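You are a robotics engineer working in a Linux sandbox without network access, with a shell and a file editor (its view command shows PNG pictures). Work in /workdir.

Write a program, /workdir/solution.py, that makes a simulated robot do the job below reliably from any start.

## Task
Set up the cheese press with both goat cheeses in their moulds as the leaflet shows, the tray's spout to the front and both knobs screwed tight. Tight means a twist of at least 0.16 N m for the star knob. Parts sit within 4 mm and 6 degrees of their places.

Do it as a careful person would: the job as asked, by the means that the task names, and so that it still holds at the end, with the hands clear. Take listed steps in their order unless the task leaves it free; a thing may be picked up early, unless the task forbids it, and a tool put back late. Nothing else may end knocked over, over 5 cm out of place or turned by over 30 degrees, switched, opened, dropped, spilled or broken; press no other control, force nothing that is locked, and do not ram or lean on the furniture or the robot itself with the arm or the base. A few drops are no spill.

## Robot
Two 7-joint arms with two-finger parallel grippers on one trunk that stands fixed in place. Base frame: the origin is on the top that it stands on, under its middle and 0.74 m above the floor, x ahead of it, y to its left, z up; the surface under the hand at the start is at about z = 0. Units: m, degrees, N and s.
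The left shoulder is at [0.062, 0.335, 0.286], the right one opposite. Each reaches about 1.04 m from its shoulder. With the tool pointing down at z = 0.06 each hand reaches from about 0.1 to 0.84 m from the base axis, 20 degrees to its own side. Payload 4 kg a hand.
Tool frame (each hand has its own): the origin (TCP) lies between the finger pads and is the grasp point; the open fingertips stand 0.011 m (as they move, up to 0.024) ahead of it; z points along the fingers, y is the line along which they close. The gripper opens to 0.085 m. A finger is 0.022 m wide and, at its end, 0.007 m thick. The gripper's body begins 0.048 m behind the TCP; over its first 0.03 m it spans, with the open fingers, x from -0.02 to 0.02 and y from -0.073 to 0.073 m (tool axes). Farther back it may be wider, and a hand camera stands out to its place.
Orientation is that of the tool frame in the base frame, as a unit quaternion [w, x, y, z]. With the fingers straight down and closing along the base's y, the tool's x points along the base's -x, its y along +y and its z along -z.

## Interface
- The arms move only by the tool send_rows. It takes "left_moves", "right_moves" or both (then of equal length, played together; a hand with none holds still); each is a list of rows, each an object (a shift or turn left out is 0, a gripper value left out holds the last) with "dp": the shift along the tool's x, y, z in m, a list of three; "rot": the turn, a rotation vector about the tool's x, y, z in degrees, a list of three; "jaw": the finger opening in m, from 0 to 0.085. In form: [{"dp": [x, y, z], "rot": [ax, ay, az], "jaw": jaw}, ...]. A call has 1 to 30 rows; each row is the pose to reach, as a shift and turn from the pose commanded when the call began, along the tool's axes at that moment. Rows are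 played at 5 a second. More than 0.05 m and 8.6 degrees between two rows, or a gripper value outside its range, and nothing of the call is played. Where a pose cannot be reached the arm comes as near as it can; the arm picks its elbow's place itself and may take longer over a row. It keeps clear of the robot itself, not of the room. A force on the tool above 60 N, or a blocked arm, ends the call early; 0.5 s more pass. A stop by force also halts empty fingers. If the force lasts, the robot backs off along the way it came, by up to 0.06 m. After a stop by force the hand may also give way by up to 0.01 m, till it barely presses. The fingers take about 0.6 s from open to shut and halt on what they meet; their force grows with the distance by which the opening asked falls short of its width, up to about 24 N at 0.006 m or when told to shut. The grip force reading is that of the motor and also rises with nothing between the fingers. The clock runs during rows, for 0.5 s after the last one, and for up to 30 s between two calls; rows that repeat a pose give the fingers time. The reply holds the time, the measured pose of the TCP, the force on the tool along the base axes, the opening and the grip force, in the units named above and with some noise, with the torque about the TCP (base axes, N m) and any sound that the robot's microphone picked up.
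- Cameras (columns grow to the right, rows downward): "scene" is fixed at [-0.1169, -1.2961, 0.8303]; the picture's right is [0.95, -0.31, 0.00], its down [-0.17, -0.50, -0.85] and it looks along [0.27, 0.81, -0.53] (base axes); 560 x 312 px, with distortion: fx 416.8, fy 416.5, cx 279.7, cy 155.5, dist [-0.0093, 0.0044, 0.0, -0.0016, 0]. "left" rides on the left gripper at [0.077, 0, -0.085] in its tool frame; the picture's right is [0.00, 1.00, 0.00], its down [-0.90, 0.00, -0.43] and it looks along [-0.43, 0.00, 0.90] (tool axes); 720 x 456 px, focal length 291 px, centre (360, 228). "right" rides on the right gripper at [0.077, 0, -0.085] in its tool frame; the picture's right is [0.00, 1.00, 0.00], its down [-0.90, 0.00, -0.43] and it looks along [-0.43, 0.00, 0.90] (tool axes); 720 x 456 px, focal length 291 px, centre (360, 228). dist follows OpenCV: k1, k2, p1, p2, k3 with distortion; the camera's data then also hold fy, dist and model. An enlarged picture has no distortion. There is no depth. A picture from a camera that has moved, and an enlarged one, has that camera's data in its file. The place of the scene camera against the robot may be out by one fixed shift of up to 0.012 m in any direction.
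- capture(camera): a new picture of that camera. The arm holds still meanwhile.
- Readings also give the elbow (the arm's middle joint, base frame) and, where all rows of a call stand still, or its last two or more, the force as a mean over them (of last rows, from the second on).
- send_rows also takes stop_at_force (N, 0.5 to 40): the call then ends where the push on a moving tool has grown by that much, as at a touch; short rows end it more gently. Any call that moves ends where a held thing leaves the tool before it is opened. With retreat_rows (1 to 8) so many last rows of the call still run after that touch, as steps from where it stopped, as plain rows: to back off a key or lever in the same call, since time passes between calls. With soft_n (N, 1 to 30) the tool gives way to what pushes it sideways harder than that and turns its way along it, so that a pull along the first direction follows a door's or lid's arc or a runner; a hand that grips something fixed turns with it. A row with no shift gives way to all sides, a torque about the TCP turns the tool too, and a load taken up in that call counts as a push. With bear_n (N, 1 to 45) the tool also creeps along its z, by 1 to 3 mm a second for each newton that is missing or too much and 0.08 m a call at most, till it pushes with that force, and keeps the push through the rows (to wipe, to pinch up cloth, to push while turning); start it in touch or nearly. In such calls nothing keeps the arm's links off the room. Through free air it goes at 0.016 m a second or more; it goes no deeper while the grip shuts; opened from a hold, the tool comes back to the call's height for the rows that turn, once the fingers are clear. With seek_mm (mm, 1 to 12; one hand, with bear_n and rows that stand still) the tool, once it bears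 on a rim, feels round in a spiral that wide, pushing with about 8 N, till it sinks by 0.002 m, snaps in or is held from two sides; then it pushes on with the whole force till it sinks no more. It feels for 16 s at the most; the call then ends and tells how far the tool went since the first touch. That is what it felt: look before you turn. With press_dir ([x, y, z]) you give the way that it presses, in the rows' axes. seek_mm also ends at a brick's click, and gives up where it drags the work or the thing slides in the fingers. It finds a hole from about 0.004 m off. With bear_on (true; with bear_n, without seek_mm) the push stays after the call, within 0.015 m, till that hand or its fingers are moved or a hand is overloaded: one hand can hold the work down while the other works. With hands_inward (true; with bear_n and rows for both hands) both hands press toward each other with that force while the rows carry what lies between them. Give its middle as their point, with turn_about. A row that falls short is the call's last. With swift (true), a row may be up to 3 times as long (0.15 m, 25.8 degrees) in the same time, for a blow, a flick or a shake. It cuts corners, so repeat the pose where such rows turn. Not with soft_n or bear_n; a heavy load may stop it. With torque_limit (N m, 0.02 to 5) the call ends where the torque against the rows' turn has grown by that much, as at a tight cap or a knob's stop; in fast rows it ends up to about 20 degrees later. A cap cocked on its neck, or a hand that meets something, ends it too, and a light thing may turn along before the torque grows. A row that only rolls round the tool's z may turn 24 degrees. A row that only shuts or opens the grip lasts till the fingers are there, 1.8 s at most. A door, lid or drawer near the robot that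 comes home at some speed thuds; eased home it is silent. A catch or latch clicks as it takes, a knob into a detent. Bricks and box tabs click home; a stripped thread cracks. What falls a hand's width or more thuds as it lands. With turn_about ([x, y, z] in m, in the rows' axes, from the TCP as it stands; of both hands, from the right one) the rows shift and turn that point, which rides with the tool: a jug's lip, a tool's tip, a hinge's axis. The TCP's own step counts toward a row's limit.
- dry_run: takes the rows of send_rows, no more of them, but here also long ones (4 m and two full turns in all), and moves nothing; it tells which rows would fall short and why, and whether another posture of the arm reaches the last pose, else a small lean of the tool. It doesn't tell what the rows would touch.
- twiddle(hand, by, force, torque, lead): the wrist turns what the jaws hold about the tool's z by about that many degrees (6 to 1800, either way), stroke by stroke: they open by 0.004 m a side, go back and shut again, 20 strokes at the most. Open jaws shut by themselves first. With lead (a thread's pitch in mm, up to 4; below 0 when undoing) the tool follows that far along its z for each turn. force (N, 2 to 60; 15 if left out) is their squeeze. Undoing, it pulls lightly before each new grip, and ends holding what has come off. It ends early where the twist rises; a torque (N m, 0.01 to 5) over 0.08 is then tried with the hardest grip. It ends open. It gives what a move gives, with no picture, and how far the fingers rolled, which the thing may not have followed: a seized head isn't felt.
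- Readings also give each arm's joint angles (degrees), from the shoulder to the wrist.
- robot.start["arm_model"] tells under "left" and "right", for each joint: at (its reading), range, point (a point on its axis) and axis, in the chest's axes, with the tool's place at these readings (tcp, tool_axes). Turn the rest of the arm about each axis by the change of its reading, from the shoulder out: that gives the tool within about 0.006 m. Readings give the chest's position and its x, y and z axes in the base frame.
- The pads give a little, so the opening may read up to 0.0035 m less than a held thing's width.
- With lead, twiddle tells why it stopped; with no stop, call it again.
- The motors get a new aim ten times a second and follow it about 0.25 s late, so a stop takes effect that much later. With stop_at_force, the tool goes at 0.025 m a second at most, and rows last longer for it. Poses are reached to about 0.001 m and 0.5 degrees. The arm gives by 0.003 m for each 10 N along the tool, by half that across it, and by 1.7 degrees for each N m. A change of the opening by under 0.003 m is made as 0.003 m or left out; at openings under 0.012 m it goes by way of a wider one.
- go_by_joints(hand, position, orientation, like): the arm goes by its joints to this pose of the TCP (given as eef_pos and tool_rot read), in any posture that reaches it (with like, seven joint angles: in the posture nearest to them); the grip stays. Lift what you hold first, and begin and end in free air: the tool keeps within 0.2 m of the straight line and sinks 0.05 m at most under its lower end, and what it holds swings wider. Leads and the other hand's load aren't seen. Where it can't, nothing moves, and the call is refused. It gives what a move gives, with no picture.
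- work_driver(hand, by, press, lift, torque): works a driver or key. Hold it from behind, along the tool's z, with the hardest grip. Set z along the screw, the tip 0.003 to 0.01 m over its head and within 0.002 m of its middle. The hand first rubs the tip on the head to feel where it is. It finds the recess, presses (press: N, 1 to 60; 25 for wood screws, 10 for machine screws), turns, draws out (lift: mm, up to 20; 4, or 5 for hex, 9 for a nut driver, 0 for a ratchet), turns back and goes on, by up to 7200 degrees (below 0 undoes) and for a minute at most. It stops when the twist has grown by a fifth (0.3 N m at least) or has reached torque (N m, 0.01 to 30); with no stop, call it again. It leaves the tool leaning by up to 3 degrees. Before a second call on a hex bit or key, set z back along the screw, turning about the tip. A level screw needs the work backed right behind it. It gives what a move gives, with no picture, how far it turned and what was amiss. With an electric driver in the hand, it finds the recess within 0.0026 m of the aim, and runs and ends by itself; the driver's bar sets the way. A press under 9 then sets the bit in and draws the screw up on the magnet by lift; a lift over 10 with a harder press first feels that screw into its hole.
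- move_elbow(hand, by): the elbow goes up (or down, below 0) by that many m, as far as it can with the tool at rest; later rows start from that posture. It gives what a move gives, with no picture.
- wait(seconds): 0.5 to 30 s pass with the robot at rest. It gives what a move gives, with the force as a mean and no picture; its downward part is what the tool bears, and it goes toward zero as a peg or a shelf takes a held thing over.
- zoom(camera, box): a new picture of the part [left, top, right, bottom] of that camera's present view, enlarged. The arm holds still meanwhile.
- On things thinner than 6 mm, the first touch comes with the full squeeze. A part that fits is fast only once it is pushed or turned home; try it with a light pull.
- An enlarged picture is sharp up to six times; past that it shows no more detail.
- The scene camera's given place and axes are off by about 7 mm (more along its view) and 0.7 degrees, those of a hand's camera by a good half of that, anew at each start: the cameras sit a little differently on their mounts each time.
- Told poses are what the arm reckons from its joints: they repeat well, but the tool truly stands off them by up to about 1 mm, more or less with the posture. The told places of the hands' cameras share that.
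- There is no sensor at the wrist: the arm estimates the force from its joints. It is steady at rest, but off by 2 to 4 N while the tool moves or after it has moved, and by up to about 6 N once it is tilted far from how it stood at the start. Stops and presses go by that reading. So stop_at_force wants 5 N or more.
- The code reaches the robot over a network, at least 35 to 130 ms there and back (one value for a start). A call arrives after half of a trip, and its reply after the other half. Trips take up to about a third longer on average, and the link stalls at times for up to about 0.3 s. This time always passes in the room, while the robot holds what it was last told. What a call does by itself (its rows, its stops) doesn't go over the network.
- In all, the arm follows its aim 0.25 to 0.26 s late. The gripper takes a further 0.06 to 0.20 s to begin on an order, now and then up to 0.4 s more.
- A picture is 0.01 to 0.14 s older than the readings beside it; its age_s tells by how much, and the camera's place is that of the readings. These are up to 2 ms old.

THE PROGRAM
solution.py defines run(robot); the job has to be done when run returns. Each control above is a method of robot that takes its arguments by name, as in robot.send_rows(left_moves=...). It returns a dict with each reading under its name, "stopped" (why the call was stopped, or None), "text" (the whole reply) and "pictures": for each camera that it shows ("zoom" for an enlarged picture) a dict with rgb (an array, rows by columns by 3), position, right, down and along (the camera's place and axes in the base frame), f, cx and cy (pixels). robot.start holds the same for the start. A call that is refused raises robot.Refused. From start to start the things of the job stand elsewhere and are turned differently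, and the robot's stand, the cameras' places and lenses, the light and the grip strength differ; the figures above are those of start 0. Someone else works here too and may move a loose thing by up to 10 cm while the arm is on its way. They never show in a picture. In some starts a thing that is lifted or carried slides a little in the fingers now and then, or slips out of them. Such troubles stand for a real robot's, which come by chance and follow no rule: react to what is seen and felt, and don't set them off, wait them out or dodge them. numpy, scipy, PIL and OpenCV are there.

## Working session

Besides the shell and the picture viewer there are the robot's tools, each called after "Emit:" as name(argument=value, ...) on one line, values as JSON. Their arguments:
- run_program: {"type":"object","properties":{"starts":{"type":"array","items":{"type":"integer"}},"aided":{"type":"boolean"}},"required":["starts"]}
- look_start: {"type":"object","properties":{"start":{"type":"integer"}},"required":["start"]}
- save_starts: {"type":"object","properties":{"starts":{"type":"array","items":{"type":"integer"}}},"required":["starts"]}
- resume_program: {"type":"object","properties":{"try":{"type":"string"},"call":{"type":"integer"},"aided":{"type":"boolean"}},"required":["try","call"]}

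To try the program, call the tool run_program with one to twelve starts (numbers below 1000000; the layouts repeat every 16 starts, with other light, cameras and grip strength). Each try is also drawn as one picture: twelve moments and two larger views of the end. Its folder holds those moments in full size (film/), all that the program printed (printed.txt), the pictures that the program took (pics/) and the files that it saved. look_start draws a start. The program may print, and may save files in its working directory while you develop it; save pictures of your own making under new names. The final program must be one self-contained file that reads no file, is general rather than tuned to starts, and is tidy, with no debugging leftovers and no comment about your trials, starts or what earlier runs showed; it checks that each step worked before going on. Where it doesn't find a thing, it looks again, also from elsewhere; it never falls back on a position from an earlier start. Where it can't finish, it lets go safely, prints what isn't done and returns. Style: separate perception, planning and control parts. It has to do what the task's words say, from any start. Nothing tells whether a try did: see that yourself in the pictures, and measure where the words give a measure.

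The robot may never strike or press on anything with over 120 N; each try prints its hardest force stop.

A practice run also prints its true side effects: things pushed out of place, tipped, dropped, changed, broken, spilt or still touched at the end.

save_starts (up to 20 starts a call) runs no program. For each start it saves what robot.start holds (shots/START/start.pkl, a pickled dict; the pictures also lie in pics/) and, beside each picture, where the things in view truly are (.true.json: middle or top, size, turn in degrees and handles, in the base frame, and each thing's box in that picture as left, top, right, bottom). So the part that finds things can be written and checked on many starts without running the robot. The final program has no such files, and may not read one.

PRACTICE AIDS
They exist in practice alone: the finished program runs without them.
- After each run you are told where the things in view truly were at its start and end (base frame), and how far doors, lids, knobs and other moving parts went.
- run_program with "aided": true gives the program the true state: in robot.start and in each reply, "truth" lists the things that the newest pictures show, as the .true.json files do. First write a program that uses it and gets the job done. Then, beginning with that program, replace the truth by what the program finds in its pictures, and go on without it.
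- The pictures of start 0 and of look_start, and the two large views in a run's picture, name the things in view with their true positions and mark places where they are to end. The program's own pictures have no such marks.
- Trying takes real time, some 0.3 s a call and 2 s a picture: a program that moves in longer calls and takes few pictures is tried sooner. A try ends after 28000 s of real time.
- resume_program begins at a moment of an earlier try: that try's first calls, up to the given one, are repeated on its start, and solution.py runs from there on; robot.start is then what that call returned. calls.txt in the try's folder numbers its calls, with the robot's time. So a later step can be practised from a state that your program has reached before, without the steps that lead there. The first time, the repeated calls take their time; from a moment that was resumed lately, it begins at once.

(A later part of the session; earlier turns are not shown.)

```bash
cd /workdir && cat src/50_control.py src/60_job.py; cat dev/rec.py; cat dev/lg.sh
```

```text
# ----------------------------------------------------------------------------
# Control
# ----------------------------------------------------------------------------

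MAX_ROWS = 30


class Setback(Exception):
    """A step did not go as planned."""


def paced(leg, step, swing):
    """Poses along a leg, a row apart, with a gentle start and end."""
    lengths = [max(norm(b[:3, 3] - a[:3, 3]) / step, norm(turn_between(a, b)) / swing, 1e-6)
               for a, b in zip(leg, leg[1:])]
    marks = np.r_[0, np.cumsum(lengths)]
    count = int(np.ceil(marks[-1] + 1)) if marks[-1] > 0.4 else 1
    speeds = np.ones(count)
    speeds[[0, -1]] = 0.5
    places = np.interp(np.cumsum(speeds) / speeds.sum() * marks[-1], marks, range(len(leg)))
    return [blend(leg[int(place)], leg[min(int(place) + 1, len(leg) - 1)], place % 1)
            for place in places]


class Rig:
    """The link to the robot, with its latest readings."""

    def __init__(self, robot):
        self.robot = robot
        self.readings = dict(robot.start)

    def call(self, control, **arguments):
        try:
            reply = getattr(self.robot, control)(**arguments)
        except self.robot.Refused as refusal:
            raise Setback(f"{control} was refused: {refusal}") from None
        self.readings.update(reply)
        return reply


class Arm:
    """One arm with its gripper and camera. The pose of its load is in the tool frame."""

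    def __init__(self, rig, name):
        self.rig = rig
        self.name = name
        self.reach = Reach(rig.readings, name)
        self.camera = Camera(rig.readings["pictures"][name])
        self.load = None

    def reading(self, name):
        return self.rig.readings[f"{self.name}_{name}"]

    @property
    def pose(self):
        w, x, y, z = self.reading("tool_rot")
        return frame(self.reading("eef_pos"), Rotation.from_quat((x, y, z, w)).as_matrix())

    @property
    def opening(self):
        return min(max(self.reading("gripper_width"), 0.0), OPEN)

    @property
    def twist(self):
        return self.reach.twist(self.pose, self.reach.roll_sense * self.reading("joint angles")[6])

    def view(self, picture):
        return View(self.camera, picture, self.reading("eef_pos"), self.opening)

    def look(self):
        return self.view(self.rig.call("capture", camera=self.name)["pictures"][self.name])

    def rows(self, poses, jaw=None):
        here = self.pose
        rows = [{"dp": carry(inv(here), pose[:3, 3]).tolist(),
                 "rot": turn_between(here, pose).tolist()} for pose in poses]
        if jaw is not None:
            rows = [dict(row, jaw=float(jaw)) for row in rows]
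        return {f"{self.name}_moves": rows}

    def can_follow(self, legs):
        poses = [pose for leg in legs for pose in leg[3:-1:3] + leg[-1:]]
        try:
            reply = self.rig.call("dry_run", **self.rows(poses))
        except Setback:
            return False
        return "fall short" not in reply["text"]

    def play(self, poses, jaw=None, **options):
        return self.rig.call("send_rows", **self.rows(poses, jaw), **options)

    def follow(self, legs, jaw=None):
        """Moves along the legs of a route, and checks that it got there."""
        step, swing = (0.03, 7.0) if self.load else (0.04, 7.5)
        batches = [[]]
        for leg in legs:
            poses = paced(leg, step, swing)
            for part in np.array_split(poses, -(-len(poses) // (MAX_ROWS - 1))):
                if len(batches[-1]) + len(part) >= MAX_ROWS:
                    batches.append([])
                batches[-1].extend(part)
        batches[-1].append(batches[-1][-1])
        for poses in batches:
            reply = self.play(poses, jaw)
            if reply["stopped"]:
                raise Setback(f"the {self.name} arm was stopped: {reply['stopped']}")
            if (norm(self.pose[:3, 3] - poses[-1][:3, 3]) > 0.008
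                    or norm(turn_between(self.pose, poses[-1])) > 4):
                raise Setback(f"the {self.name} arm fell short of a pose")

    def move(self, goal, jaw=None):
        self.follow([[self.pose, goal]], jaw)

    def rise(self, height, jaw=None):
        self.move(self.reach.lowered(raised(self.pose, height)), jaw)

    def align(self, goal):
        """Moves to a pose close by, and works off what error is left."""
        for _ in range(3):
            self.move(goal)
            if gap(self.pose, goal) < 0.4 * MM:
                break

    def feel_towards(self, goal, force):
        """Moves slowly and straight to a pose, or till it touches. True if it touched."""
        poses = paced([self.pose, goal], max(0.004, norm(goal[:3, 3] - self.pose[:3, 3]) / 27), 2)
        stopped = self.play(poses + [goal], stop_at_force=force)["stopped"]
        if stopped and "left the tool" in stopped:
            raise Setback(f"the {self.name} arm was stopped: {stopped}")
        return bool(stopped)

    def set_jaw(self, opening):
        self.rig.call("send_rows", **{f"{self.name}_moves": [{"jaw": float(opening)}] * 2})

    def grips(self, kind):
        """Whether the fingers bear on something as wide as this part."""
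        grip = kind.grip
        return (abs(self.opening / MM - grip.width) < 3.6 and self.reading("grasp_force") > 1
                and self.opening / MM > grip.squeeze + 0.6)

    def screw(self, angle, torque):
        """Turns a knob down by this angle. True if it came up against the torque first."""
        reply = self.rig.call("twiddle", hand=self.name, by=float(angle), torque=torque, lead=PITCH)
        return bool(reply["stopped"]) or reply["fingers rolled"] < angle - 10


# ----------------------------------------------------------------------------
# The job
# ----------------------------------------------------------------------------

class Job:
    def __init__(self, robot):
        rig = Rig(robot)
        self.arms = [Arm(rig, name) for name in ("left", "right")]
        self.scene = Scene([arm.reach.shoulder for arm in self.arms])
        self.planner = Planner(self.scene, self.arms)
        self.first_views = [arm.view(robot.start["pictures"][arm.name]) for arm in self.arms]

    # Getting about

    def make_room(self, arm, legs):
        """Takes the other arm out of the way of this route."""
        spot = self.planner.parking(arm, [pose for leg in legs for pose in leg[::3]])
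        idle = self.planner.other(arm)
        way = spot is not None and self.planner.route(idle, spot)
        if way:
            idle.follow(way)

    def travel(self, arm, goal, jaw=None, onward=()):
        """Goes to a pose. False, without going, if it or the legs onward from it are out of reach."""
        legs = self.planner.route(arm, goal)
        if legs is None:
            return False
        self.make_room(arm, [*legs, *onward])
        if not arm.can_follow([*legs, *onward]):
            return False
        arm.follow(legs, jaw)
        return True

    def look_from(self, lookouts):
        """Takes in the view from the first of these arms and poses that can be reached."""
        for arm, pose in lookouts[:10]:
            if self.travel(arm, pose, OPEN):
                self.scene.absorb(arm.look())
                return
        raise Setback("no place to look from can be reached")

    # Finding things

    def search(self, found, limit):
        for _ in range(limit):
            if found():
                break
            self.look_from(self.planner.lookouts())

    def survey(self):
        """Finds the base, its front, the leaflet and, if they show, all the parts."""
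        scene = self.scene
        for view in self.first_views:
            scene.table.absorb(view)
        for view in self.first_views:
            scene.absorb(view)
        self.search(lambda: scene.complete() and scene.leaflet, 5)
        self.search(lambda: scene.base, 8)
        for _ in range(8):
            if scene.base and not scene.front_known:
                self.look_from(self.planner.face_lookouts())
        if not scene.front_known:
            raise Setback("the front of the press was not found")

    def calibrate(self, arm, part):
        """Measures how a hand's camera sits, on the base or else on a part."""
        for thing in (self.scene.base, part):
            poses = self.planner.calibration_poses(arm, thing)
            if not arm.camera.calibrated and poses and self.travel(arm, poses[0], OPEN):
                views = [arm.look()]
                for pose in poses[1:]:
                    arm.move(pose)
                    views.append(arm.look())
                self.scene.absorb(views[1])
                target = min(self.scene.things(self.scene.robot), key=lambda other: (
                    other.kind is not thing.kind, gap(other.pose, thing.pose)))
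                if calibrate(views, target, self.scene.things(target)):
                    self.scene.absorb(views[1])
        if not arm.camera.calibrated:
            raise Setback(f"the {arm.name} camera could not be calibrated")

    # Taking a part

    def come_over(self, kind):
        """Brings a hand over a part of this kind, following it if it has moved."""
        if not self.scene.of_kind(kind):
            self.scene.table.looks[:] = 0
            self.search(lambda: self.scene.of_kind(kind), 8)
        seen_from = None
        for _ in range(5):
            for pick in self.planner.picks(kind)[:12]:
                arm = pick.arm
                if not arm.camera.calibrated:
                    self.calibrate(arm, pick.thing)
                    break
                above = overhead(arm.reach, pick.pose, bulk(OPEN))
                if (arm is seen_from and gap(above, arm.pose) < 0.025
                        and norm(turn_between(above, arm.pose)) < 20):
                    return pick
                onward = [[above, pick.pose]]
                if pick.place is not None:
                    onward += self.planner.route(arm, pick.place, pick) or []
                if self.travel(arm, above, kind.grip.opening * MM, onward):
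                    self.scene.absorb(arm.look())
                    seen_from = arm
                    break
        raise Setback(f"no {kind.name} was found within reach")

    def take(self, kind):
        pick = self.come_over(kind)
        arm, grip = pick.arm, kind.grip
        hover = (kind.height - grip.tips + 12) * MM
        arm.follow([[arm.pose, at_height(pick.pose, arm.pose[2, 3])],
                    [at_height(pick.pose, arm.pose[2, 3]), raised(pick.pose, hover)]])
        thing = settle(arm.look(), pick.thing, self.scene.things(pick.thing))
        if thing is None:
            raise Setback(f"the {kind.name} is no longer there")
        _dbg("settle", kind.name, round(thing.merit, 2), (thing.pose[:3, 3] / MM).round(1), round(yaw_of(thing.pose), 1), ((thing.pose - pick.thing.pose)[:2, 3] / MM).round(1))
        pose = facing(thing.pose, yaw_of(pick.pose @ inv(pick.hold)), kind) @ pick.hold
        arm.move(raised(pose, hover))
        if arm.feel_towards(pose, 8) and arm.pose[2, 3] > pose[2, 3] + 0.003:
            raise Setback(f"the fingers met something on the way to the {kind.name}")
        arm.align(pose)
        arm.set_jaw(grip.squeeze * MM)
        if not arm.grips(kind):
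            raise Setback(f"the fingers did not close on the {kind.name}")
        self.scene.loose.remove(pick.thing)
        held = inv(arm.pose) @ thing.pose
        nominal = inv(pick.hold) @ upright(yaw=0 if kind.period > 90 else wrap(yaw_of(thing.pose) - yaw_of(pose @ inv(pick.hold))))
        arm.load = thing.at(shifted(nominal, (held - nominal)[:3, 3] * (1, 0, 1)))
        arm.move(raised(arm.pose, 0.025))
        self.check_load(arm, arm.look())

    def check_load(self, arm, view):
        """Measures how the part lies in the fingers."""
        pose = held_pose(view, arm.load) if arm.grips(arm.load.kind) else None
        if pose is None:
            raise Setback(f"the {arm.load.kind.name} is not in the fingers as it should be")
        arm.load.pose = pose

    # Setting a part down

    def carry_to(self, arm, placings):
        """Carries the load over the first of these places that can be reached; gives its key."""
        for _, key, pose in placings[:6]:
            above = overhead(arm.reach, pose, bulk(OPEN, arm.load))
            halt = above if key is None else self.planner.sighting(arm, pose)
            if self.travel(arm, halt, None, [[halt, above], [above, pose]]):
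                return key, pose
        return None, None

    def sight_seat(self, arm, index):
        """Measures load and seat in one picture, and gives the tool pose that brings them together."""
        scene, kind, view = self.scene, arm.load.kind, arm.look()
        self.check_load(arm, view)
        load = arm.load.moved(view.tool)
        if not scene.track_press(view, [load]):
            raise Setback("the press is not in view")
        support = scene.support(kind, index)
        pose = None if support is scene.base else scene.measure(view, support, 0.6, [load])
        if pose is not None:
            support.pose = levelled(pose, support.pose[2, 3])
        seat = raised(scene.seat(kind, index), kind.grip.drop * MM)
        return facing(seat, yaw_of(load.pose), kind) @ inv(arm.load.pose)

    def insert(self, arm, index, planned):
        """Lowers the load from overhead onto its seat. True if it went home."""
        grip = arm.load.kind.grip
        hover = (grip.entry - grip.drop + 7) * MM
        goal = self.sight_seat(arm, index)
        if gap(goal, planned) > 0.02 or lean_of(goal) < 173:
            raise Setback("the seat or the load has shifted")
        arm.move(at_height(goal, arm.pose[2, 3]))
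        for offset in ((0, 0, 0), (0, 0, 0), (1, 0, 0), (-1, 0, 0), (0, 1, 0), (0, -1, 0)):
            for _ in range(3):
                arm.move(raised(goal, hover))
                goal = self.sight_seat(arm, index)
                if gap(goal, arm.pose) < 0.003:
                    break
            aim = goal @ frame(np.array(offset) * 1.2 * MM)
            arm.align(raised(aim, hover - 0.003))
            touched = arm.feel_towards(raised(aim, -0.004 * (not grip.drop)), 6)
            height = (arm.pose[2, 3] - goal[2, 3]) / MM
            _dbg("insert", arm.load.kind.name, touched, round(height, 1), ((arm.pose - goal)[:2, 3] / MM).round(1))
            if height < 2:
                return True
        arm.move(raised(goal, hover))
        return False

    def let_go(self, arm):
        arm.set_jaw(arm.load.kind.grip.release * MM)
        arm.load = None

    def confirm(self, arm, thing, index):
        """Backs off, and checks in a picture that a part sits on its seat."""
        scene, kind = self.scene, thing.kind
        thing = thing.at(facing(scene.seat(kind, index), yaw_of(thing.pose), kind))
        arm.move(overhead(arm.reach, raised(arm.pose, 0.02), bulk(OPEN)), kind.grip.release * MM)
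        view = arm.look()
        before = scene.base.pose
        scene.track_press(view, [thing])
        thing = thing.moved(scene.base.pose @ inv(before))
        pose = scene.measure(view, thing, 2.0)
        if pose is None or norm((pose - thing.pose)[:3, 3]) > 0.0035 or lean_of(pose) > 4:
            raise Setback(f"the {kind.name} does not sit on its seat")
        scene.fitted[kind, index] = thing.at(levelled(pose, thing.pose[2, 3]))

    def put_aside(self, arm):
        """Stands the load on a free spot of the table, to be taken anew."""
        kind = arm.load.kind
        _, pose = self.carry_to(arm, self.planner.asides(arm, kind, inv(arm.load.pose)))
        if pose is None:
            raise Setback(f"there is no room to put the {kind.name} down")
        self.check_load(arm, arm.look())
        spot = levelled(arm.pose @ arm.load.pose, 0)
        pose = spot @ inv(arm.load.pose)
        arm.move(raised(pose, 0.02))
        arm.feel_towards(raised(pose, -0.003), 5)
        self.scene.loose.append(arm.load.at(spot))
        self.let_go(arm)
        arm.move(overhead(arm.reach, arm.pose, bulk(OPEN)))

    def deliver(self, arm):
        kind = arm.load.kind
        index, pose = self.carry_to(arm, self.planner.seatings(arm, kind, inv(arm.load.pose)))
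        if pose is not None and self.insert(arm, index, pose):
            thing = arm.load.moved(arm.pose)
            if kind is KNOB:
                arm.screw(360, 0.25)
                arm.load = None
            else:
                self.let_go(arm)
            self.confirm(arm, thing, index)
        else:
            self.put_aside(arm)

    def recover(self):
        """After a setback: gives up a load that is lost, and takes empty hands up out of the way."""
        for arm in self.arms:
            if arm.load and not arm.grips(arm.load.kind):
                arm.load = None
            if not arm.load and arm.pose[2, 3] < TRAVEL:
                arm.set_jaw(min(arm.opening + 0.012, OPEN))
                arm.move(overhead(arm.reach, arm.pose, bulk(OPEN)))
                self.scene.absorb(arm.look())

    def fit_all(self, kind):
        for _ in range(8 * kind.count):
            if not self.scene.free_seats(kind):
                return
            try:
                carrier = next((arm for arm in self.arms if arm.load), None)
                if carrier:
                    self.deliver(carrier)
                else:
                    self.take(kind)
            except Setback as setback:
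                print(str(setback)[:100])
                _dbg("SETBACK", setback)
                self.recover()
        if self.scene.free_seats(kind):
            raise Setback(f"a {kind.name} could not be fitted")


def run(robot):
    job = Job(robot)
    try:
        job.survey()
        for kind in PARTS:
            job.fit_all(kind)
    except Setback as setback:
        print("Not done:", setback)


# ---- development recorder ----
import pickle as _pickle, time as _time
class _Rec:
    def __init__(s, robot):
        s.robot = robot; s.start = robot.start; s.Refused = robot.Refused; s.n = 0; s.last = dict(robot.start); s.log = open('log.txt', 'w'); s.t0 = _time.time()
        _pickle.dump({k: v for k, v in robot.start.items()}, open('start.pkl', 'wb'))
    def __getattr__(s, name):
        def f(**kw):
            r = getattr(s.robot, name)(**kw); s.n += 1
            s.last.update(r)
            h = kw.get('hand') or kw.get('camera') or ('left' if 'left_moves' in kw else 'right')
            rows = kw.get(h + '_moves', [])
            extra = [l[:260] for l in r['text'].split('\n') if not l.startswith(('left_', 'right_', 'right joints', 'left joints', 'chest', 'clock', 'taken', 'truth'))]
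            opts = {k: v for k, v in kw.items() if not k.endswith('_moves') and k not in ('hand', 'camera', 'box')}
            line = f"{s.n} t={s.last['clock']} real={_time.time()-s.t0:.0f} {name} {h[0]} n={len(rows)} {opts or ''}"
            if h + '_eef_pos' in r:
                line += f" p={[round(1000*x,1) for x in r[h+'_eef_pos']]} F={r[h+'_ft_force']} T={r[h+'_ft_torque'][2]} w={r[h+'_gripper_width']} g={r[h+'_grasp_force']} j={[round(x) for x in r[h+'_joint angles']]}"
            print(line, *extra, file=s.log, flush=True)
            if r.get('pictures'):
                st = {k: v for k, v in s.last.items() if k not in ('pictures', 'text', 'arm_model')}
                st['pic'] = {k: v for k, v in list(r['pictures'].values())[0].items() if k != 'rgb'}; st['call'] = (name, kw); st['n'] = s.n
                _pickle.dump(st, open(f'pics/{s.n:04d}.pkl', 'wb'))
            return r
        return f
_run = run
def run(robot):
    global _REC
    _REC = _Rec(robot)
    _run(_REC)
def _dbg(*a):
    np.set_printoptions(precision=2, suppress=True, linewidth=300, legacy='1.25')
    print('   #', *a, file=_REC.log, flush=True)
#!/bin/sh
# lg.sh run from to [width]: compact log between calls
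awk -v a=$2 -v b=$3 '/^[0-9]+ t=/{n=$1} n>=a&&n<=b' runs/$1/log.txt | sed -e 's/ real=[0-9]*//' -e 's/send_rows/mv/' -e 's/np.float64//g' -e 's/, /,/g' -e "s/{'stop_at_force': /saf/" -e 's/n=0 *$//' -e 's/  */ /g' | grep -v "every row is in reach" | cut -c1-${4:-190}
```

```bash
cd /workdir && ls runs | tail -20; ls dev; cat dev/ds.py; cat dev/t4.py; ls runs/013_*/ | head -40
```

```text
011_start10
011_start11
011_start12
011_start13
011_start14
011_start15
011_start2
011_start3
011_start5
011_start6
011_start7
011_start9
012_start0
012_start1
012_start10
012_start3
013_start0
013_start1
013_start10
013_start3
a.png
b.png
c1.py
c2.py
c3.py
core0.py
ds.py
lay.py
lg.sh
m.pkl
m0.001.pkl
m1.py
m2.py
m3.pkl
m3.py
m4.py
meas.py
mini.py
mont.py
ortho.py
rec.py
rows.pkl
survey_job.py
t1.py
t2.py
t3.py
t4.py
import pickle,sys,glob,json,time,re
exec(''.join(open(f).read() for f in sorted(glob.glob('/workdir/src/*.py')))); sys.path.insert(0,'/workdir/dev'); from mont import mont
def _dbg(*a): print('#',*a)
np.set_printoptions(precision=2,suppress=True,linewidth=170)
NAMES={'press base':BASE,'whey tray':TRAY,'drain plate':PLATE,'cheese mould':MOULD,'fresh goat cheese':CHEESE,'wooden follower':FOLLOWER,'press beam':BEAM,'star knob':KNOB,'leaflet':LEAFLET}
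def truth_things(lists):
    T={}
    for l in lists:
        for t in l or []:
            if t['name'] in NAMES:
                p=upright(*t['centre'][:2],t['foot_top_z'][0],t['yaw'])
                if t['name']=='whey tray': p=p@frame((0,.0165,0))
                T[(t['name'],tuple(t['centre']))]=Thing(NAMES[t['name']],p)
    return list(T.values())
def load(run):
    st=pickle.load(open(run+'/start.pkl','rb')); cams={h:Camera(st['pictures'][h]) for h in('left','right')}
    V={}
    def mk(h,pic,r):
        v=View(cams[h],pic,r[h+'_eef_pos'],r[h+'_gripper_width']); v.rgb=pic['rgb']; v.st=r; v.hand=h; return v
    for k,h in((-1,'left'),(0,'right')): V[k]=mk(h,st['pictures'][h],st)
    pk=sorted(glob.glob(run+'/pics/*.pkl')); pn=sorted([f for f in glob.glob(run+'/pics/*.png') if '/000_' not in f],key=lambda f:int(f.split('/')[-1].split('_')[0]))
    for a,b in zip(pk,pn):
        r=pickle.load(open(a,'rb')); V[r['n']]=mk(r['call'][1]['camera'],dict(r['pic'],rgb=cv2.imread(b)[...,::-1].copy()),r)
    return st,cams,V
def draw(v,things,im=None,col=(0,0,255),k=1):
    if im is None: im=cv2.resize(v.rgb[...,::-1],None,fx=k,fy=k,interpolation=cv2.INTER_CUBIC)
    for t in things:
        P,_=t.kind.shape.edges(carry(inv(t.pose),v.eye))
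        for u in (v.project(carry(t.pose,P))+.5)*k-.5:
            if np.abs(u).max()<5000: cv2.circle(im,tuple(int(x) for x in np.round(u*8)),6,col,-1,16,3)
    return im
def survey_runs(): return {int(r.split('start')[1]):r for r in glob.glob('/workdir/runs/01[01]_start*')}
exec(open('/workdir/dev/ds.py').read())
def _dbg(*a): pass
class FA:
    def __init__(s,st,name,cam):
        s.name=name; s.reach=Reach(st,name); s.camera=cam; s.load=None; s.pose=tool_pose(st[name+'_eef_pos'],0); s.opening=OPEN
    @property
    def twist(s): return s.reach.twist(s.pose)
ims=[]
for s,run in sorted(survey_runs().items()):
    if len(sys.argv)>1 and str(s) not in sys.argv[1:]: continue
    st,cams,V=load(run); TT=truth_things([v.st.get('truth') for v in V.values()]+[json.load(open(f'/workdir/shots/{s}/pics/000_scene.true.json'))['things']])
    arms=[FA(st,h,cams[h]) for h in('left','right')]
    sc=Scene([a.reach.shoulder for a in arms]); P=Planner(sc,arms); t0=time.time()
    for t in TT:
        if t.kind is BASE: sc.base=t
        elif t.kind is LEAFLET: sc.leaflet=t
        else: sc.loose.append(t)
    for v in V.values(): sc.table.absorb(v,sc.fixtures+sc.press)
    im=np.full((450,560,3),255,np.uint8); X=lambda p:(int(280-p[1]*300),int(340-p[0]*300))
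    cv2.polylines(im,[np.array([X(p) for p in sc.table.corners])],True,(255,0,0))
    for p,b in zip(sc.table.spots,sc.table.bare):
        if b: cv2.circle(im,X(p),1,(255,200,200),-1)
    for t in sc.things():
        for p in carry(t.pose,t.kind.shape.points): cv2.circle(im,X(p),0,(0,0,0))
    for p in [a.reach.shoulder for a in arms]+[(0,0)]: cv2.circle(im,X(p),15,(0,128,0),1)
    out=[]
    fl=P.face_lookouts(); out.append(f'face{len(fl)}')
    for a in arms: out.append(a.name[0]+'cal'+str(int(P.calibration_poses(a,sc.base) is not None))); a.camera.calibrated=True
    def go(a,goal):
        legs=P.route(a,goal)
        if not legs: out.append('NOROUTE'); a.pose=goal; return
        pk=P.parking(a,legs[1][::3])
        o=P.other(a)
        if pk is not None: o.pose=pk; cv2.circle(im,X(pk[:2,3]),4,(255,0,255),1); cv2.line(im,X(pk[:2,3]),X(o.reach.shoulder),(255,0,255))
        g=min(arm_gap(a.reach,p,o.reach,o.pose) for p in legs[1])
        if g<.2: out.append(f'gap{g:.2f}')
        if a.load: cv2.polylines(im,[np.array([X(p[:2,3]) for p in legs[1]])],False,(0,0,255) if a.name=='right' else (0,160,0))
        z=max(p[2,3] for p in legs[1])
        if a.load and z>.27: out.append(f'z{z:.2f}')
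        a.pose=goal
    for kind in PARTS:
        n=0
        while sc.free_seats(kind) and n<5:
            n+=1; pk=P.picks(kind)
            if not pk: out.append('NOPICK '+kind.name); i=sc.free_seats(kind)[0]; sc.fitted[kind,i]=Thing(kind,sc.seat(kind,i)); continue
            p=pk[0]; a=p.arm; go(a,overhead(a.reach,p.pose,bulk(OPEN))); a.pose=p.pose; sc.loose.remove(p.thing); a.load=p.thing.at(inv(p.hold))
            pl=P.seatings(a,kind,p.hold) or P.asides(a,kind,p.hold)
            if not pl: out.append('NOPLACE '+kind.name); a.load=None; continue
            c,i,pose=pl[0]; go(a,overhead(a.reach,pose,bulk(OPEN,a.load)))
            out.append(f"{kind.name.split()[-1][:2]}:{a.name[0]}{p.cost:.1f}"+(f'/t{180-lean_of(p.pose):.0f}' if lean_of(p.pose)<179 else '')+('>aside' if i is None else ''))
            if i is None: sc.loose.append(Thing(kind,levelled(pose@a.load.pose,0))); cv2.circle(im,X(pose[:2,3]),6,(0,128,255),2)
            else: sc.fitted[kind,i]=Thing(kind,levelled(pose@a.load.pose,sc.seat(kind,i)[2,3]))
            a.load=None
    print(s,f'{time.time()-t0:.0f}s',' '.join(out)); cv2.putText(im,str(s),(5,20),0,.7,(0,0,0)); ims.append(im)
mont(ims,'/workdir/dev/a.png',4)
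runs/013_start0/:
calls.txt
film
film.png
log.txt
pics
printed.txt
solution.py
start.pkl

runs/013_start1/:
calls.txt
film
film.png
log.txt
pics
printed.txt
solution.py
start.pkl

runs/013_start10/:
calls.txt
film
film.png
log.txt
pics
printed.txt
solution.py
start.pkl

runs/013_start3/:
calls.txt
film
film.png
log.txt
pics
printed.txt
solution.py
start.pkl
```

```bash
cd /workdir && for r in runs/013_*; do echo == $r; cat $r/printed.txt | head -20; tail -1 $r/log.txt | cut -c1-100; done; ls shots | head -40
```

```text
== runs/013_start0
the press is not in view
the press is not in view
the press is not in view
the press is not in view
the press is not in view
the press is not in view
the press is not in view
Not done: a beam could not be fitted
   # SETBACK the press is not in view
== runs/013_start1
the right arm was stopped: stopped in row 13 (right hand): the arm was blocked (hand on something ou
the right camera could not be calibrated
the right camera could not be calibrated
the right camera could not be calibrated
the right camera could not be calibrated
the right camera could not be calibrated
the right camera could not be calibrated
the right camera could not be calibrated
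the right camera could not be calibrated
Not done: a beam could not be fitted
   # SETBACK the right camera could not be calibrated
== runs/013_start10
the tray is no longer there
no cheese was found within reach
no cheese was found within reach
no cheese was found within reach
no cheese was found within reach
no cheese was found within reach
no cheese was found within reach
no cheese was found within reach
no cheese was found within reach
no cheese was found within reach
no cheese was found within reach
no cheese was found within reach
no cheese was found within reach
no cheese was found within reach
no cheese was found within reach
no cheese was found within reach
no cheese was found within reach
Not done: a cheese could not be fitted
   # SETBACK no cheese was found within reach
== runs/013_start3
the drain plate is no longer there
no cheese was found within reach
no cheese was found within reach
no cheese was found within reach
no cheese was found within reach
no cheese was found within reach
no cheese was found within reach
no cheese was found within reach
no cheese was found within reach
no cheese was found within reach
no cheese was found within reach
no cheese was found within reach
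no cheese was found within reach
no cheese was found within reach
no cheese was found within reach
Not done: a cheese could not be fitted
   # SETBACK no cheese was found within reach
0
1
10
11
12
13
14
15
2
3
4
5
6
7
8
9
```

View /workdir/runs/013_start0/film.png

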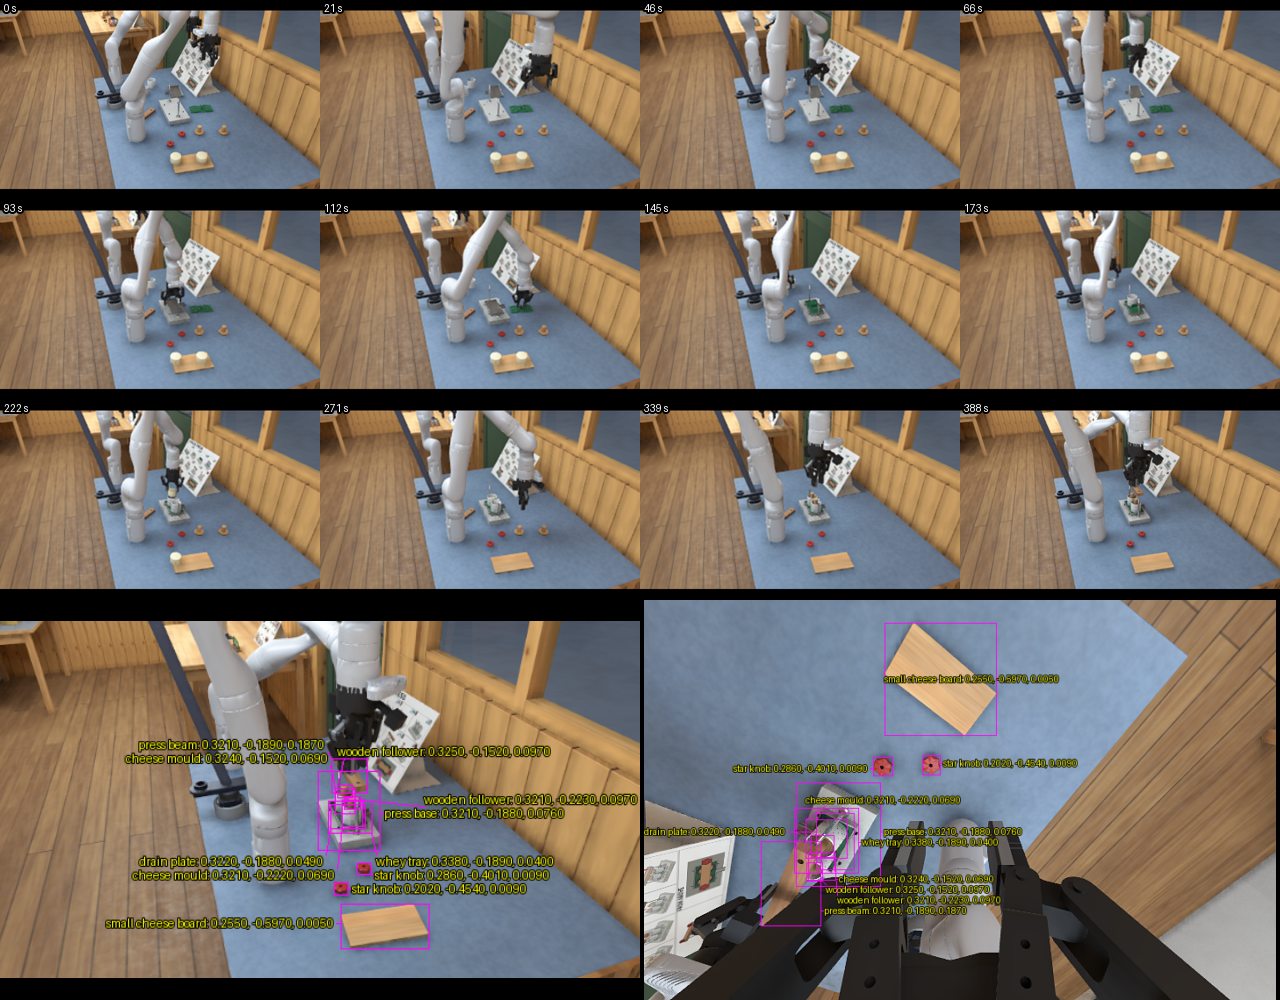

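```bash
cd /workdir && python3 dev/t4.py 2>&1 | tail -20
```

```text
0 9s face191 lcal1 rcal1 tr:r2.6 pl:r1.0 mo:l0.4 mo:r1.1 ch:r1.9 ch:r2.4 fo:r1.6 fo:r1.7 gap0.15 gap0.15 be:l2.9 kn:r9.6/t8>aside kn:r0.0 kn:r11.3/t16>aside kn:r0.1
1 8s face241 lcal1 rcal1 tr:l2.5 pl:l0.9 mo:l0.3 mo:l1.8 ch:r2.5 ch:l3.2 fo:l1.6 gap0.20 z0.29 fo:l10.8/t8>aside gap0.20 gap0.20 fo:l3.1 gap0.18 gap0.18 be:r2.9 kn:l0.3 kn:l0.3
2 8s face302 lcal1 rcal1 tr:r2.2 pl:r1.9 mo:l0.2 mo:r2.3 ch:r2.0 ch:r3.7 fo:r1.6 fo:r1.6 gap0.12 gap0.12 be:l3.7 kn:r0.2 kn:l2.1
3 7s face212 lcal1 rcal1 tr:l2.2 pl:r0.9 mo:l0.1 mo:l0.2 ch:r1.7 ch:r1.9 fo:r1.6 fo:r1.7 gap0.18 gap0.18 be:l2.1 kn:r0.2 kn:r0.2
4 8s face245 lcal0 rcal1 tr:r2.4 pl:r1.7 mo:r1.3 gap0.18 gap0.18 mo:r2.1 ch:r1.8 ch:r1.9 fo:r1.6 fo:r1.7 be:r0.2 kn:r0.1 gap0.10 gap0.10 kn:l12.6/t8>aside kn:r0.3
5 7s face196 lcal1 rcal1 tr:r2.5 pl:l0.9 mo:l0.2 mo:r1.8 ch:r1.9 ch:r1.9 fo:r1.6 fo:r1.7 be:l1.9 kn:r0.1 kn:l2.0
6 6s face285 lcal1 rcal1 tr:l2.3 pl:l0.8 mo:l0.2 mo:l0.2 ch:l3.0 gap0.17 gap0.17 ch:l3.8 fo:l1.6 fo:l2.7 be:l1.1 kn:l0.2 kn:r0.9
7 7s face156 lcal1 rcal1 tr:l2.9 pl:l2.3 mo:r0.4 mo:l2.8 ch:r1.8 ch:r3.4 fo:r1.7 fo:r3.0 be:r0.2 kn:r1.7 kn:r11.7/t16>aside kn:r1.3
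8 8s face286 lcal1 rcal1 tr:l2.9 pl:l0.8 mo:l0.2 mo:l0.3 gap0.20 gap0.20 ch:l3.5 gap0.17 gap0.17 ch:l3.8 fo:l1.6 gap0.20 gap0.20 fo:l3.4 gap0.11 gap0.11 be:r5.5 kn:r0.2 kn:r0.2
9 6s face201 lcal1 rcal1 tr:r2.6 pl:l0.8 mo:l0.2 mo:l0.2 ch:r1.8 ch:r1.9 fo:r1.6 gap0.14 gap0.14 fo:l4.2 be:l1.3 kn:r0.2 kn:r0.2
10 6s face232 lcal0 rcal1 tr:r3.3 pl:r2.1 mo:r0.5 mo:r1.3 ch:r1.9 ch:r1.9 fo:r1.6 fo:r2.9 be:r0.3 kn:r0.2 kn:l2.9
11 7s face294 lcal1 rcal1 tr:l2.4 pl:l1.0 mo:l0.2 mo:l0.2 ch:l3.2 ch:l3.3 fo:r1.6 fo:l1.8 gap0.17 gap0.17 be:r2.4 kn:r0.2 kn:l0.6
12 7s face231 lcal1 rcal1 tr:l2.2 pl:r2.2 mo:l0.1 mo:l0.2 ch:r1.8 ch:r1.9 fo:r1.6 fo:r1.7 gap0.13 gap0.13 be:l3.6 kn:r0.2 kn:r0.2
13 7s face174 lcal0 rcal1 tr:r2.4 pl:r1.5 mo:r0.2 gap0.19 gap0.19 mo:r2.0 ch:r1.9 ch:r1.9 fo:r1.6 gap0.15 gap0.15 fo:l10.5>aside fo:r1.7 be:r0.3 kn:r0.4 kn:r2.0
14 9s face154 lcal1 rcal1 tr:l2.2 pl:l0.8 mo:l0.3 mo:r1.4 ch:r1.9 ch:r1.9 fo:r1.6 fo:r11.1/t16>aside fo:r1.5 gap0.11 gap0.13 be:l3.0 kn:r0.1 kn:l9.7>aside kn:r0.4
15 7s face208 lcal1 rcal1 tr:l2.2 pl:l1.1 mo:l0.2 gap0.18 gap0.18 mo:r2.0 ch:r1.9 ch:r1.9 fo:r1.6 fo:r10.4/t8>aside fo:r1.5 be:l1.9 kn:r0.1 kn:r0.2
```

View /workdir/dev/a.png

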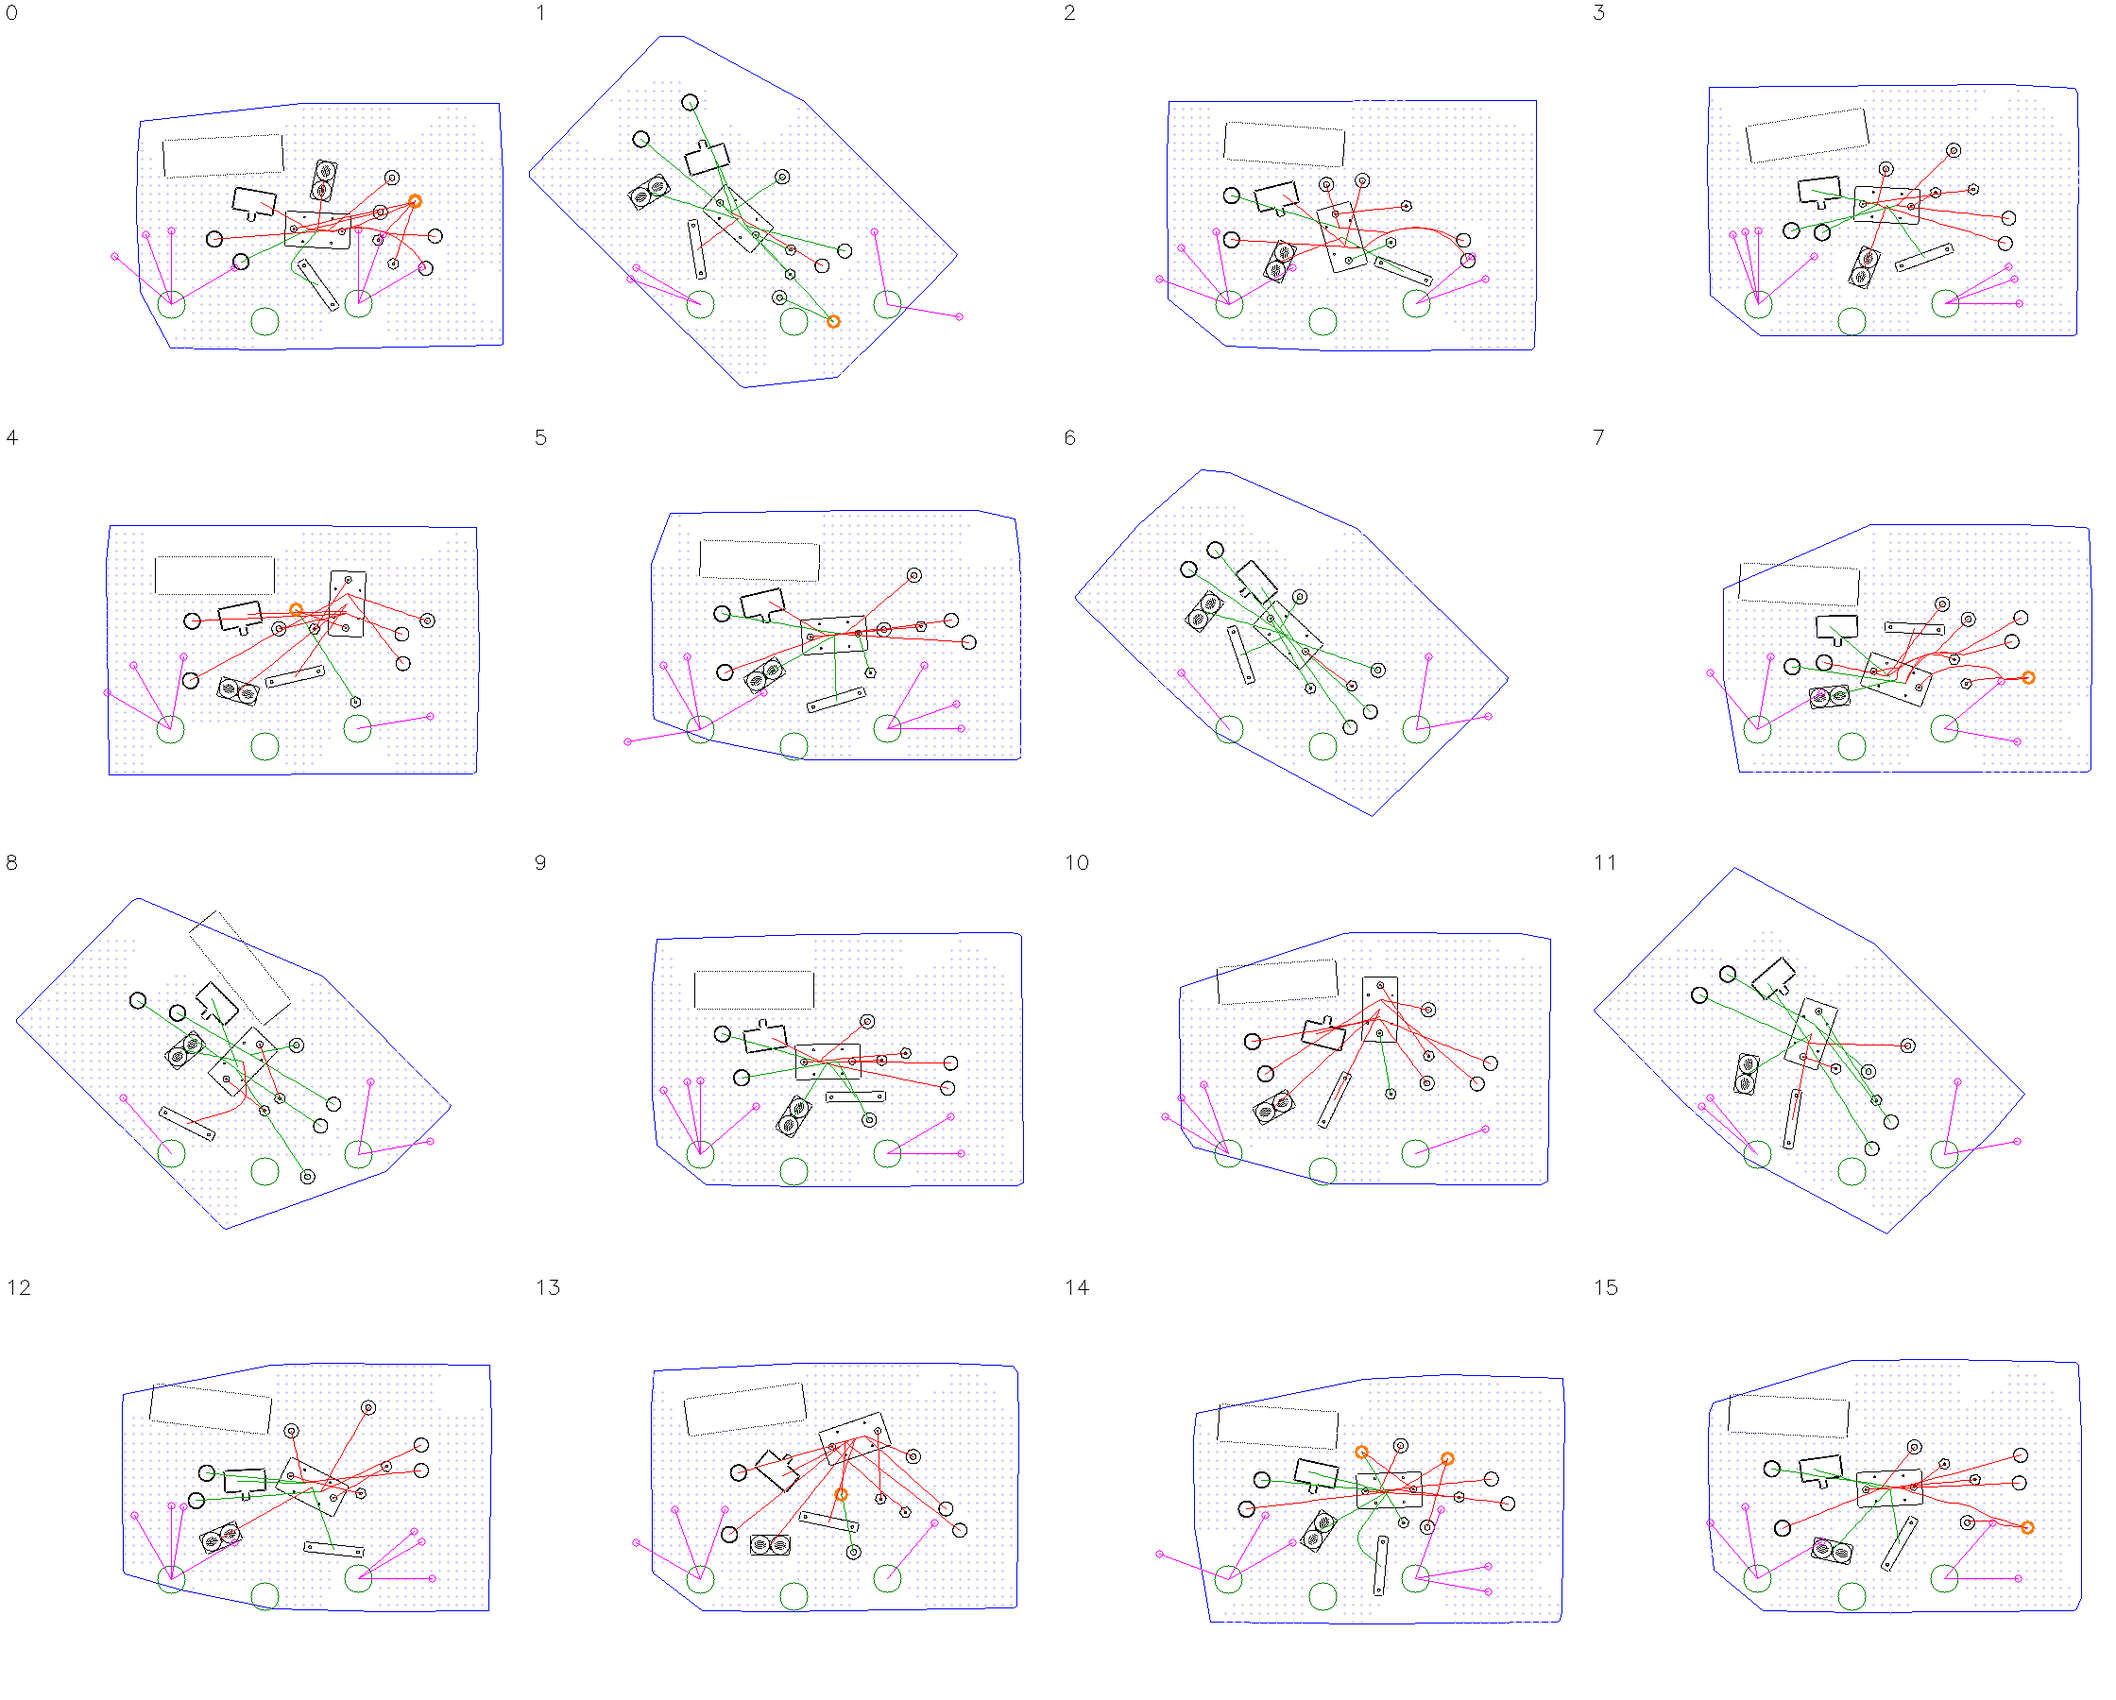

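```bash
cd /workdir && grep -n "blocked" runs/013_start1/log.txt | cut -c1-600; n=$(grep "blocked" runs/013_start1/log.txt | head -1 | cut -d' ' -f1); dev/lg.sh 013_start1 $((n-4)) $((n+8)) 260
```

```text
177:116 t=172.5 real=547 send_rows r n=20  p=[256.6, -483.2, 424.6] F=[-1.6, 0.4, 0.8] T=0.19 w=0.0853 g=0.1 j=[10, -11, 42, 92, 3, 98, -11] stops so far: 1 stopped in row 13 (right hand): the arm was blocked (hand on something outside); the commanded pose is now the measured one
178:   # SETBACK the right arm was stopped: stopped in row 13 (right hand): the arm was blocked (hand on something outside); the commanded pose is now the measured one
112 t=165.5 mv l n=6 saf6} p=[338.3,168.0,96.0] F=[-0.4,0.2,1.9] T=-0.03 w=0.0568 g=31.8 j=[25,23,-7,126,6,31,66] stopped in row 5 (left hand): the force on the tool changed by as much as was asked; the commanded pose now lies on the row's line,as far along as
 # insert mould True 0.3 [-0.2 -0.8]
113 t=166.7 mv l n=2 p=[338.4,168.0,96.0] F=[0.0,0.3,1.4] T=-0.05 w=0.07 g=0.0 j=[25,23,-7,126,6,31,66]
114 t=168.2 mv l n=5 p=[338.3,168.4,188.7] F=[0.1,-0.4,-2.0] T=0.02 w=0.07 g=0.0 j=[22,12,-9,118,2,51,69]
115 t=168.2 capture l 
 # press 0.71 0.61 [360.8 195.6 -0.2] -132.01
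 # measure mould 0.8 0.86 1.0 [ 0.8 0.4 -0.6] [-0. -1.2 0. ]
116 t=172.5 mv r n=20 p=[256.6,-483.2,424.6] F=[-1.6,0.4,0.8] T=0.19 w=0.0853 g=0.1 j=[10,-11,42,92,3,98,-11] stops so far: 1 stopped in row 13 (right hand): the arm was blocked (hand on something outside); the commanded pose is now the measured one
 # SETBACK the right arm was stopped: stopped in row 13 (right hand): the arm was blocked (hand on something outside); the commanded pose is now the measured one
118 t=176.4 mv l n=12 p=[195.3,-99.9,189.2] F=[0.8,0.2,0.4] T=-0.06 w=0.07 g=0.1 j=[62,27,-16,95,8,59,10] stops so far: 1
119 t=176.4 capture l 
 # press 0.79 0.07 [360.8 195. -0.2] -132.1
 # scene [('leaf',831,197,-139,0.97),('pres',361,196,-132,0.74),('beam',252,337,9,0.91),('knob',251,10,20,0.83),('knob',164,12,0,0.75),('foll',507,40,0,0.8),('foll',82,49,0,0.83),('chee',195,-101,0,0.73),('chee',247,-181,0,0.77)] [-1.5 1.3]
120 t=179.6 mv l n=6 p=[194.9,-101.0,76.5] F=[0.0,0.3,0.4] T=0.06 w=0.07 g=0.1 j=[65,37,-12,103,11,41,7] stops so far: 1
121 t=179.6 capture l 
 # settle cheese 0.67 [ 195. -101.8 10. ] 0.0 [-0.2 -0.4]
122 t=180.8 mv l n=2 p=[195.5,-102.3,76.7] F=[0.1,0.8,-0.2] T=-0.05 w=0.07 g=0.1 j=[64,37,-12,103,11,41,8] stops so far: 1
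123 t=183.1 mv l n=9 saf8} p=[195.3,-101.3,50.7] F=[-1.5,-0.5,1.2] T=-0.05 w=0.07 g=0.1 j=[65,40,-12,104,12,37,7] stops so far: 1
124 t=184.1 mv l n=2 p=[194.1,-102.3,50.9] F=[-0.4,-0.1,-0.5] T=0.01 w=0.07 g=0.0 j=[65,40,-11,104,12,37,6] stops so far: 1
```

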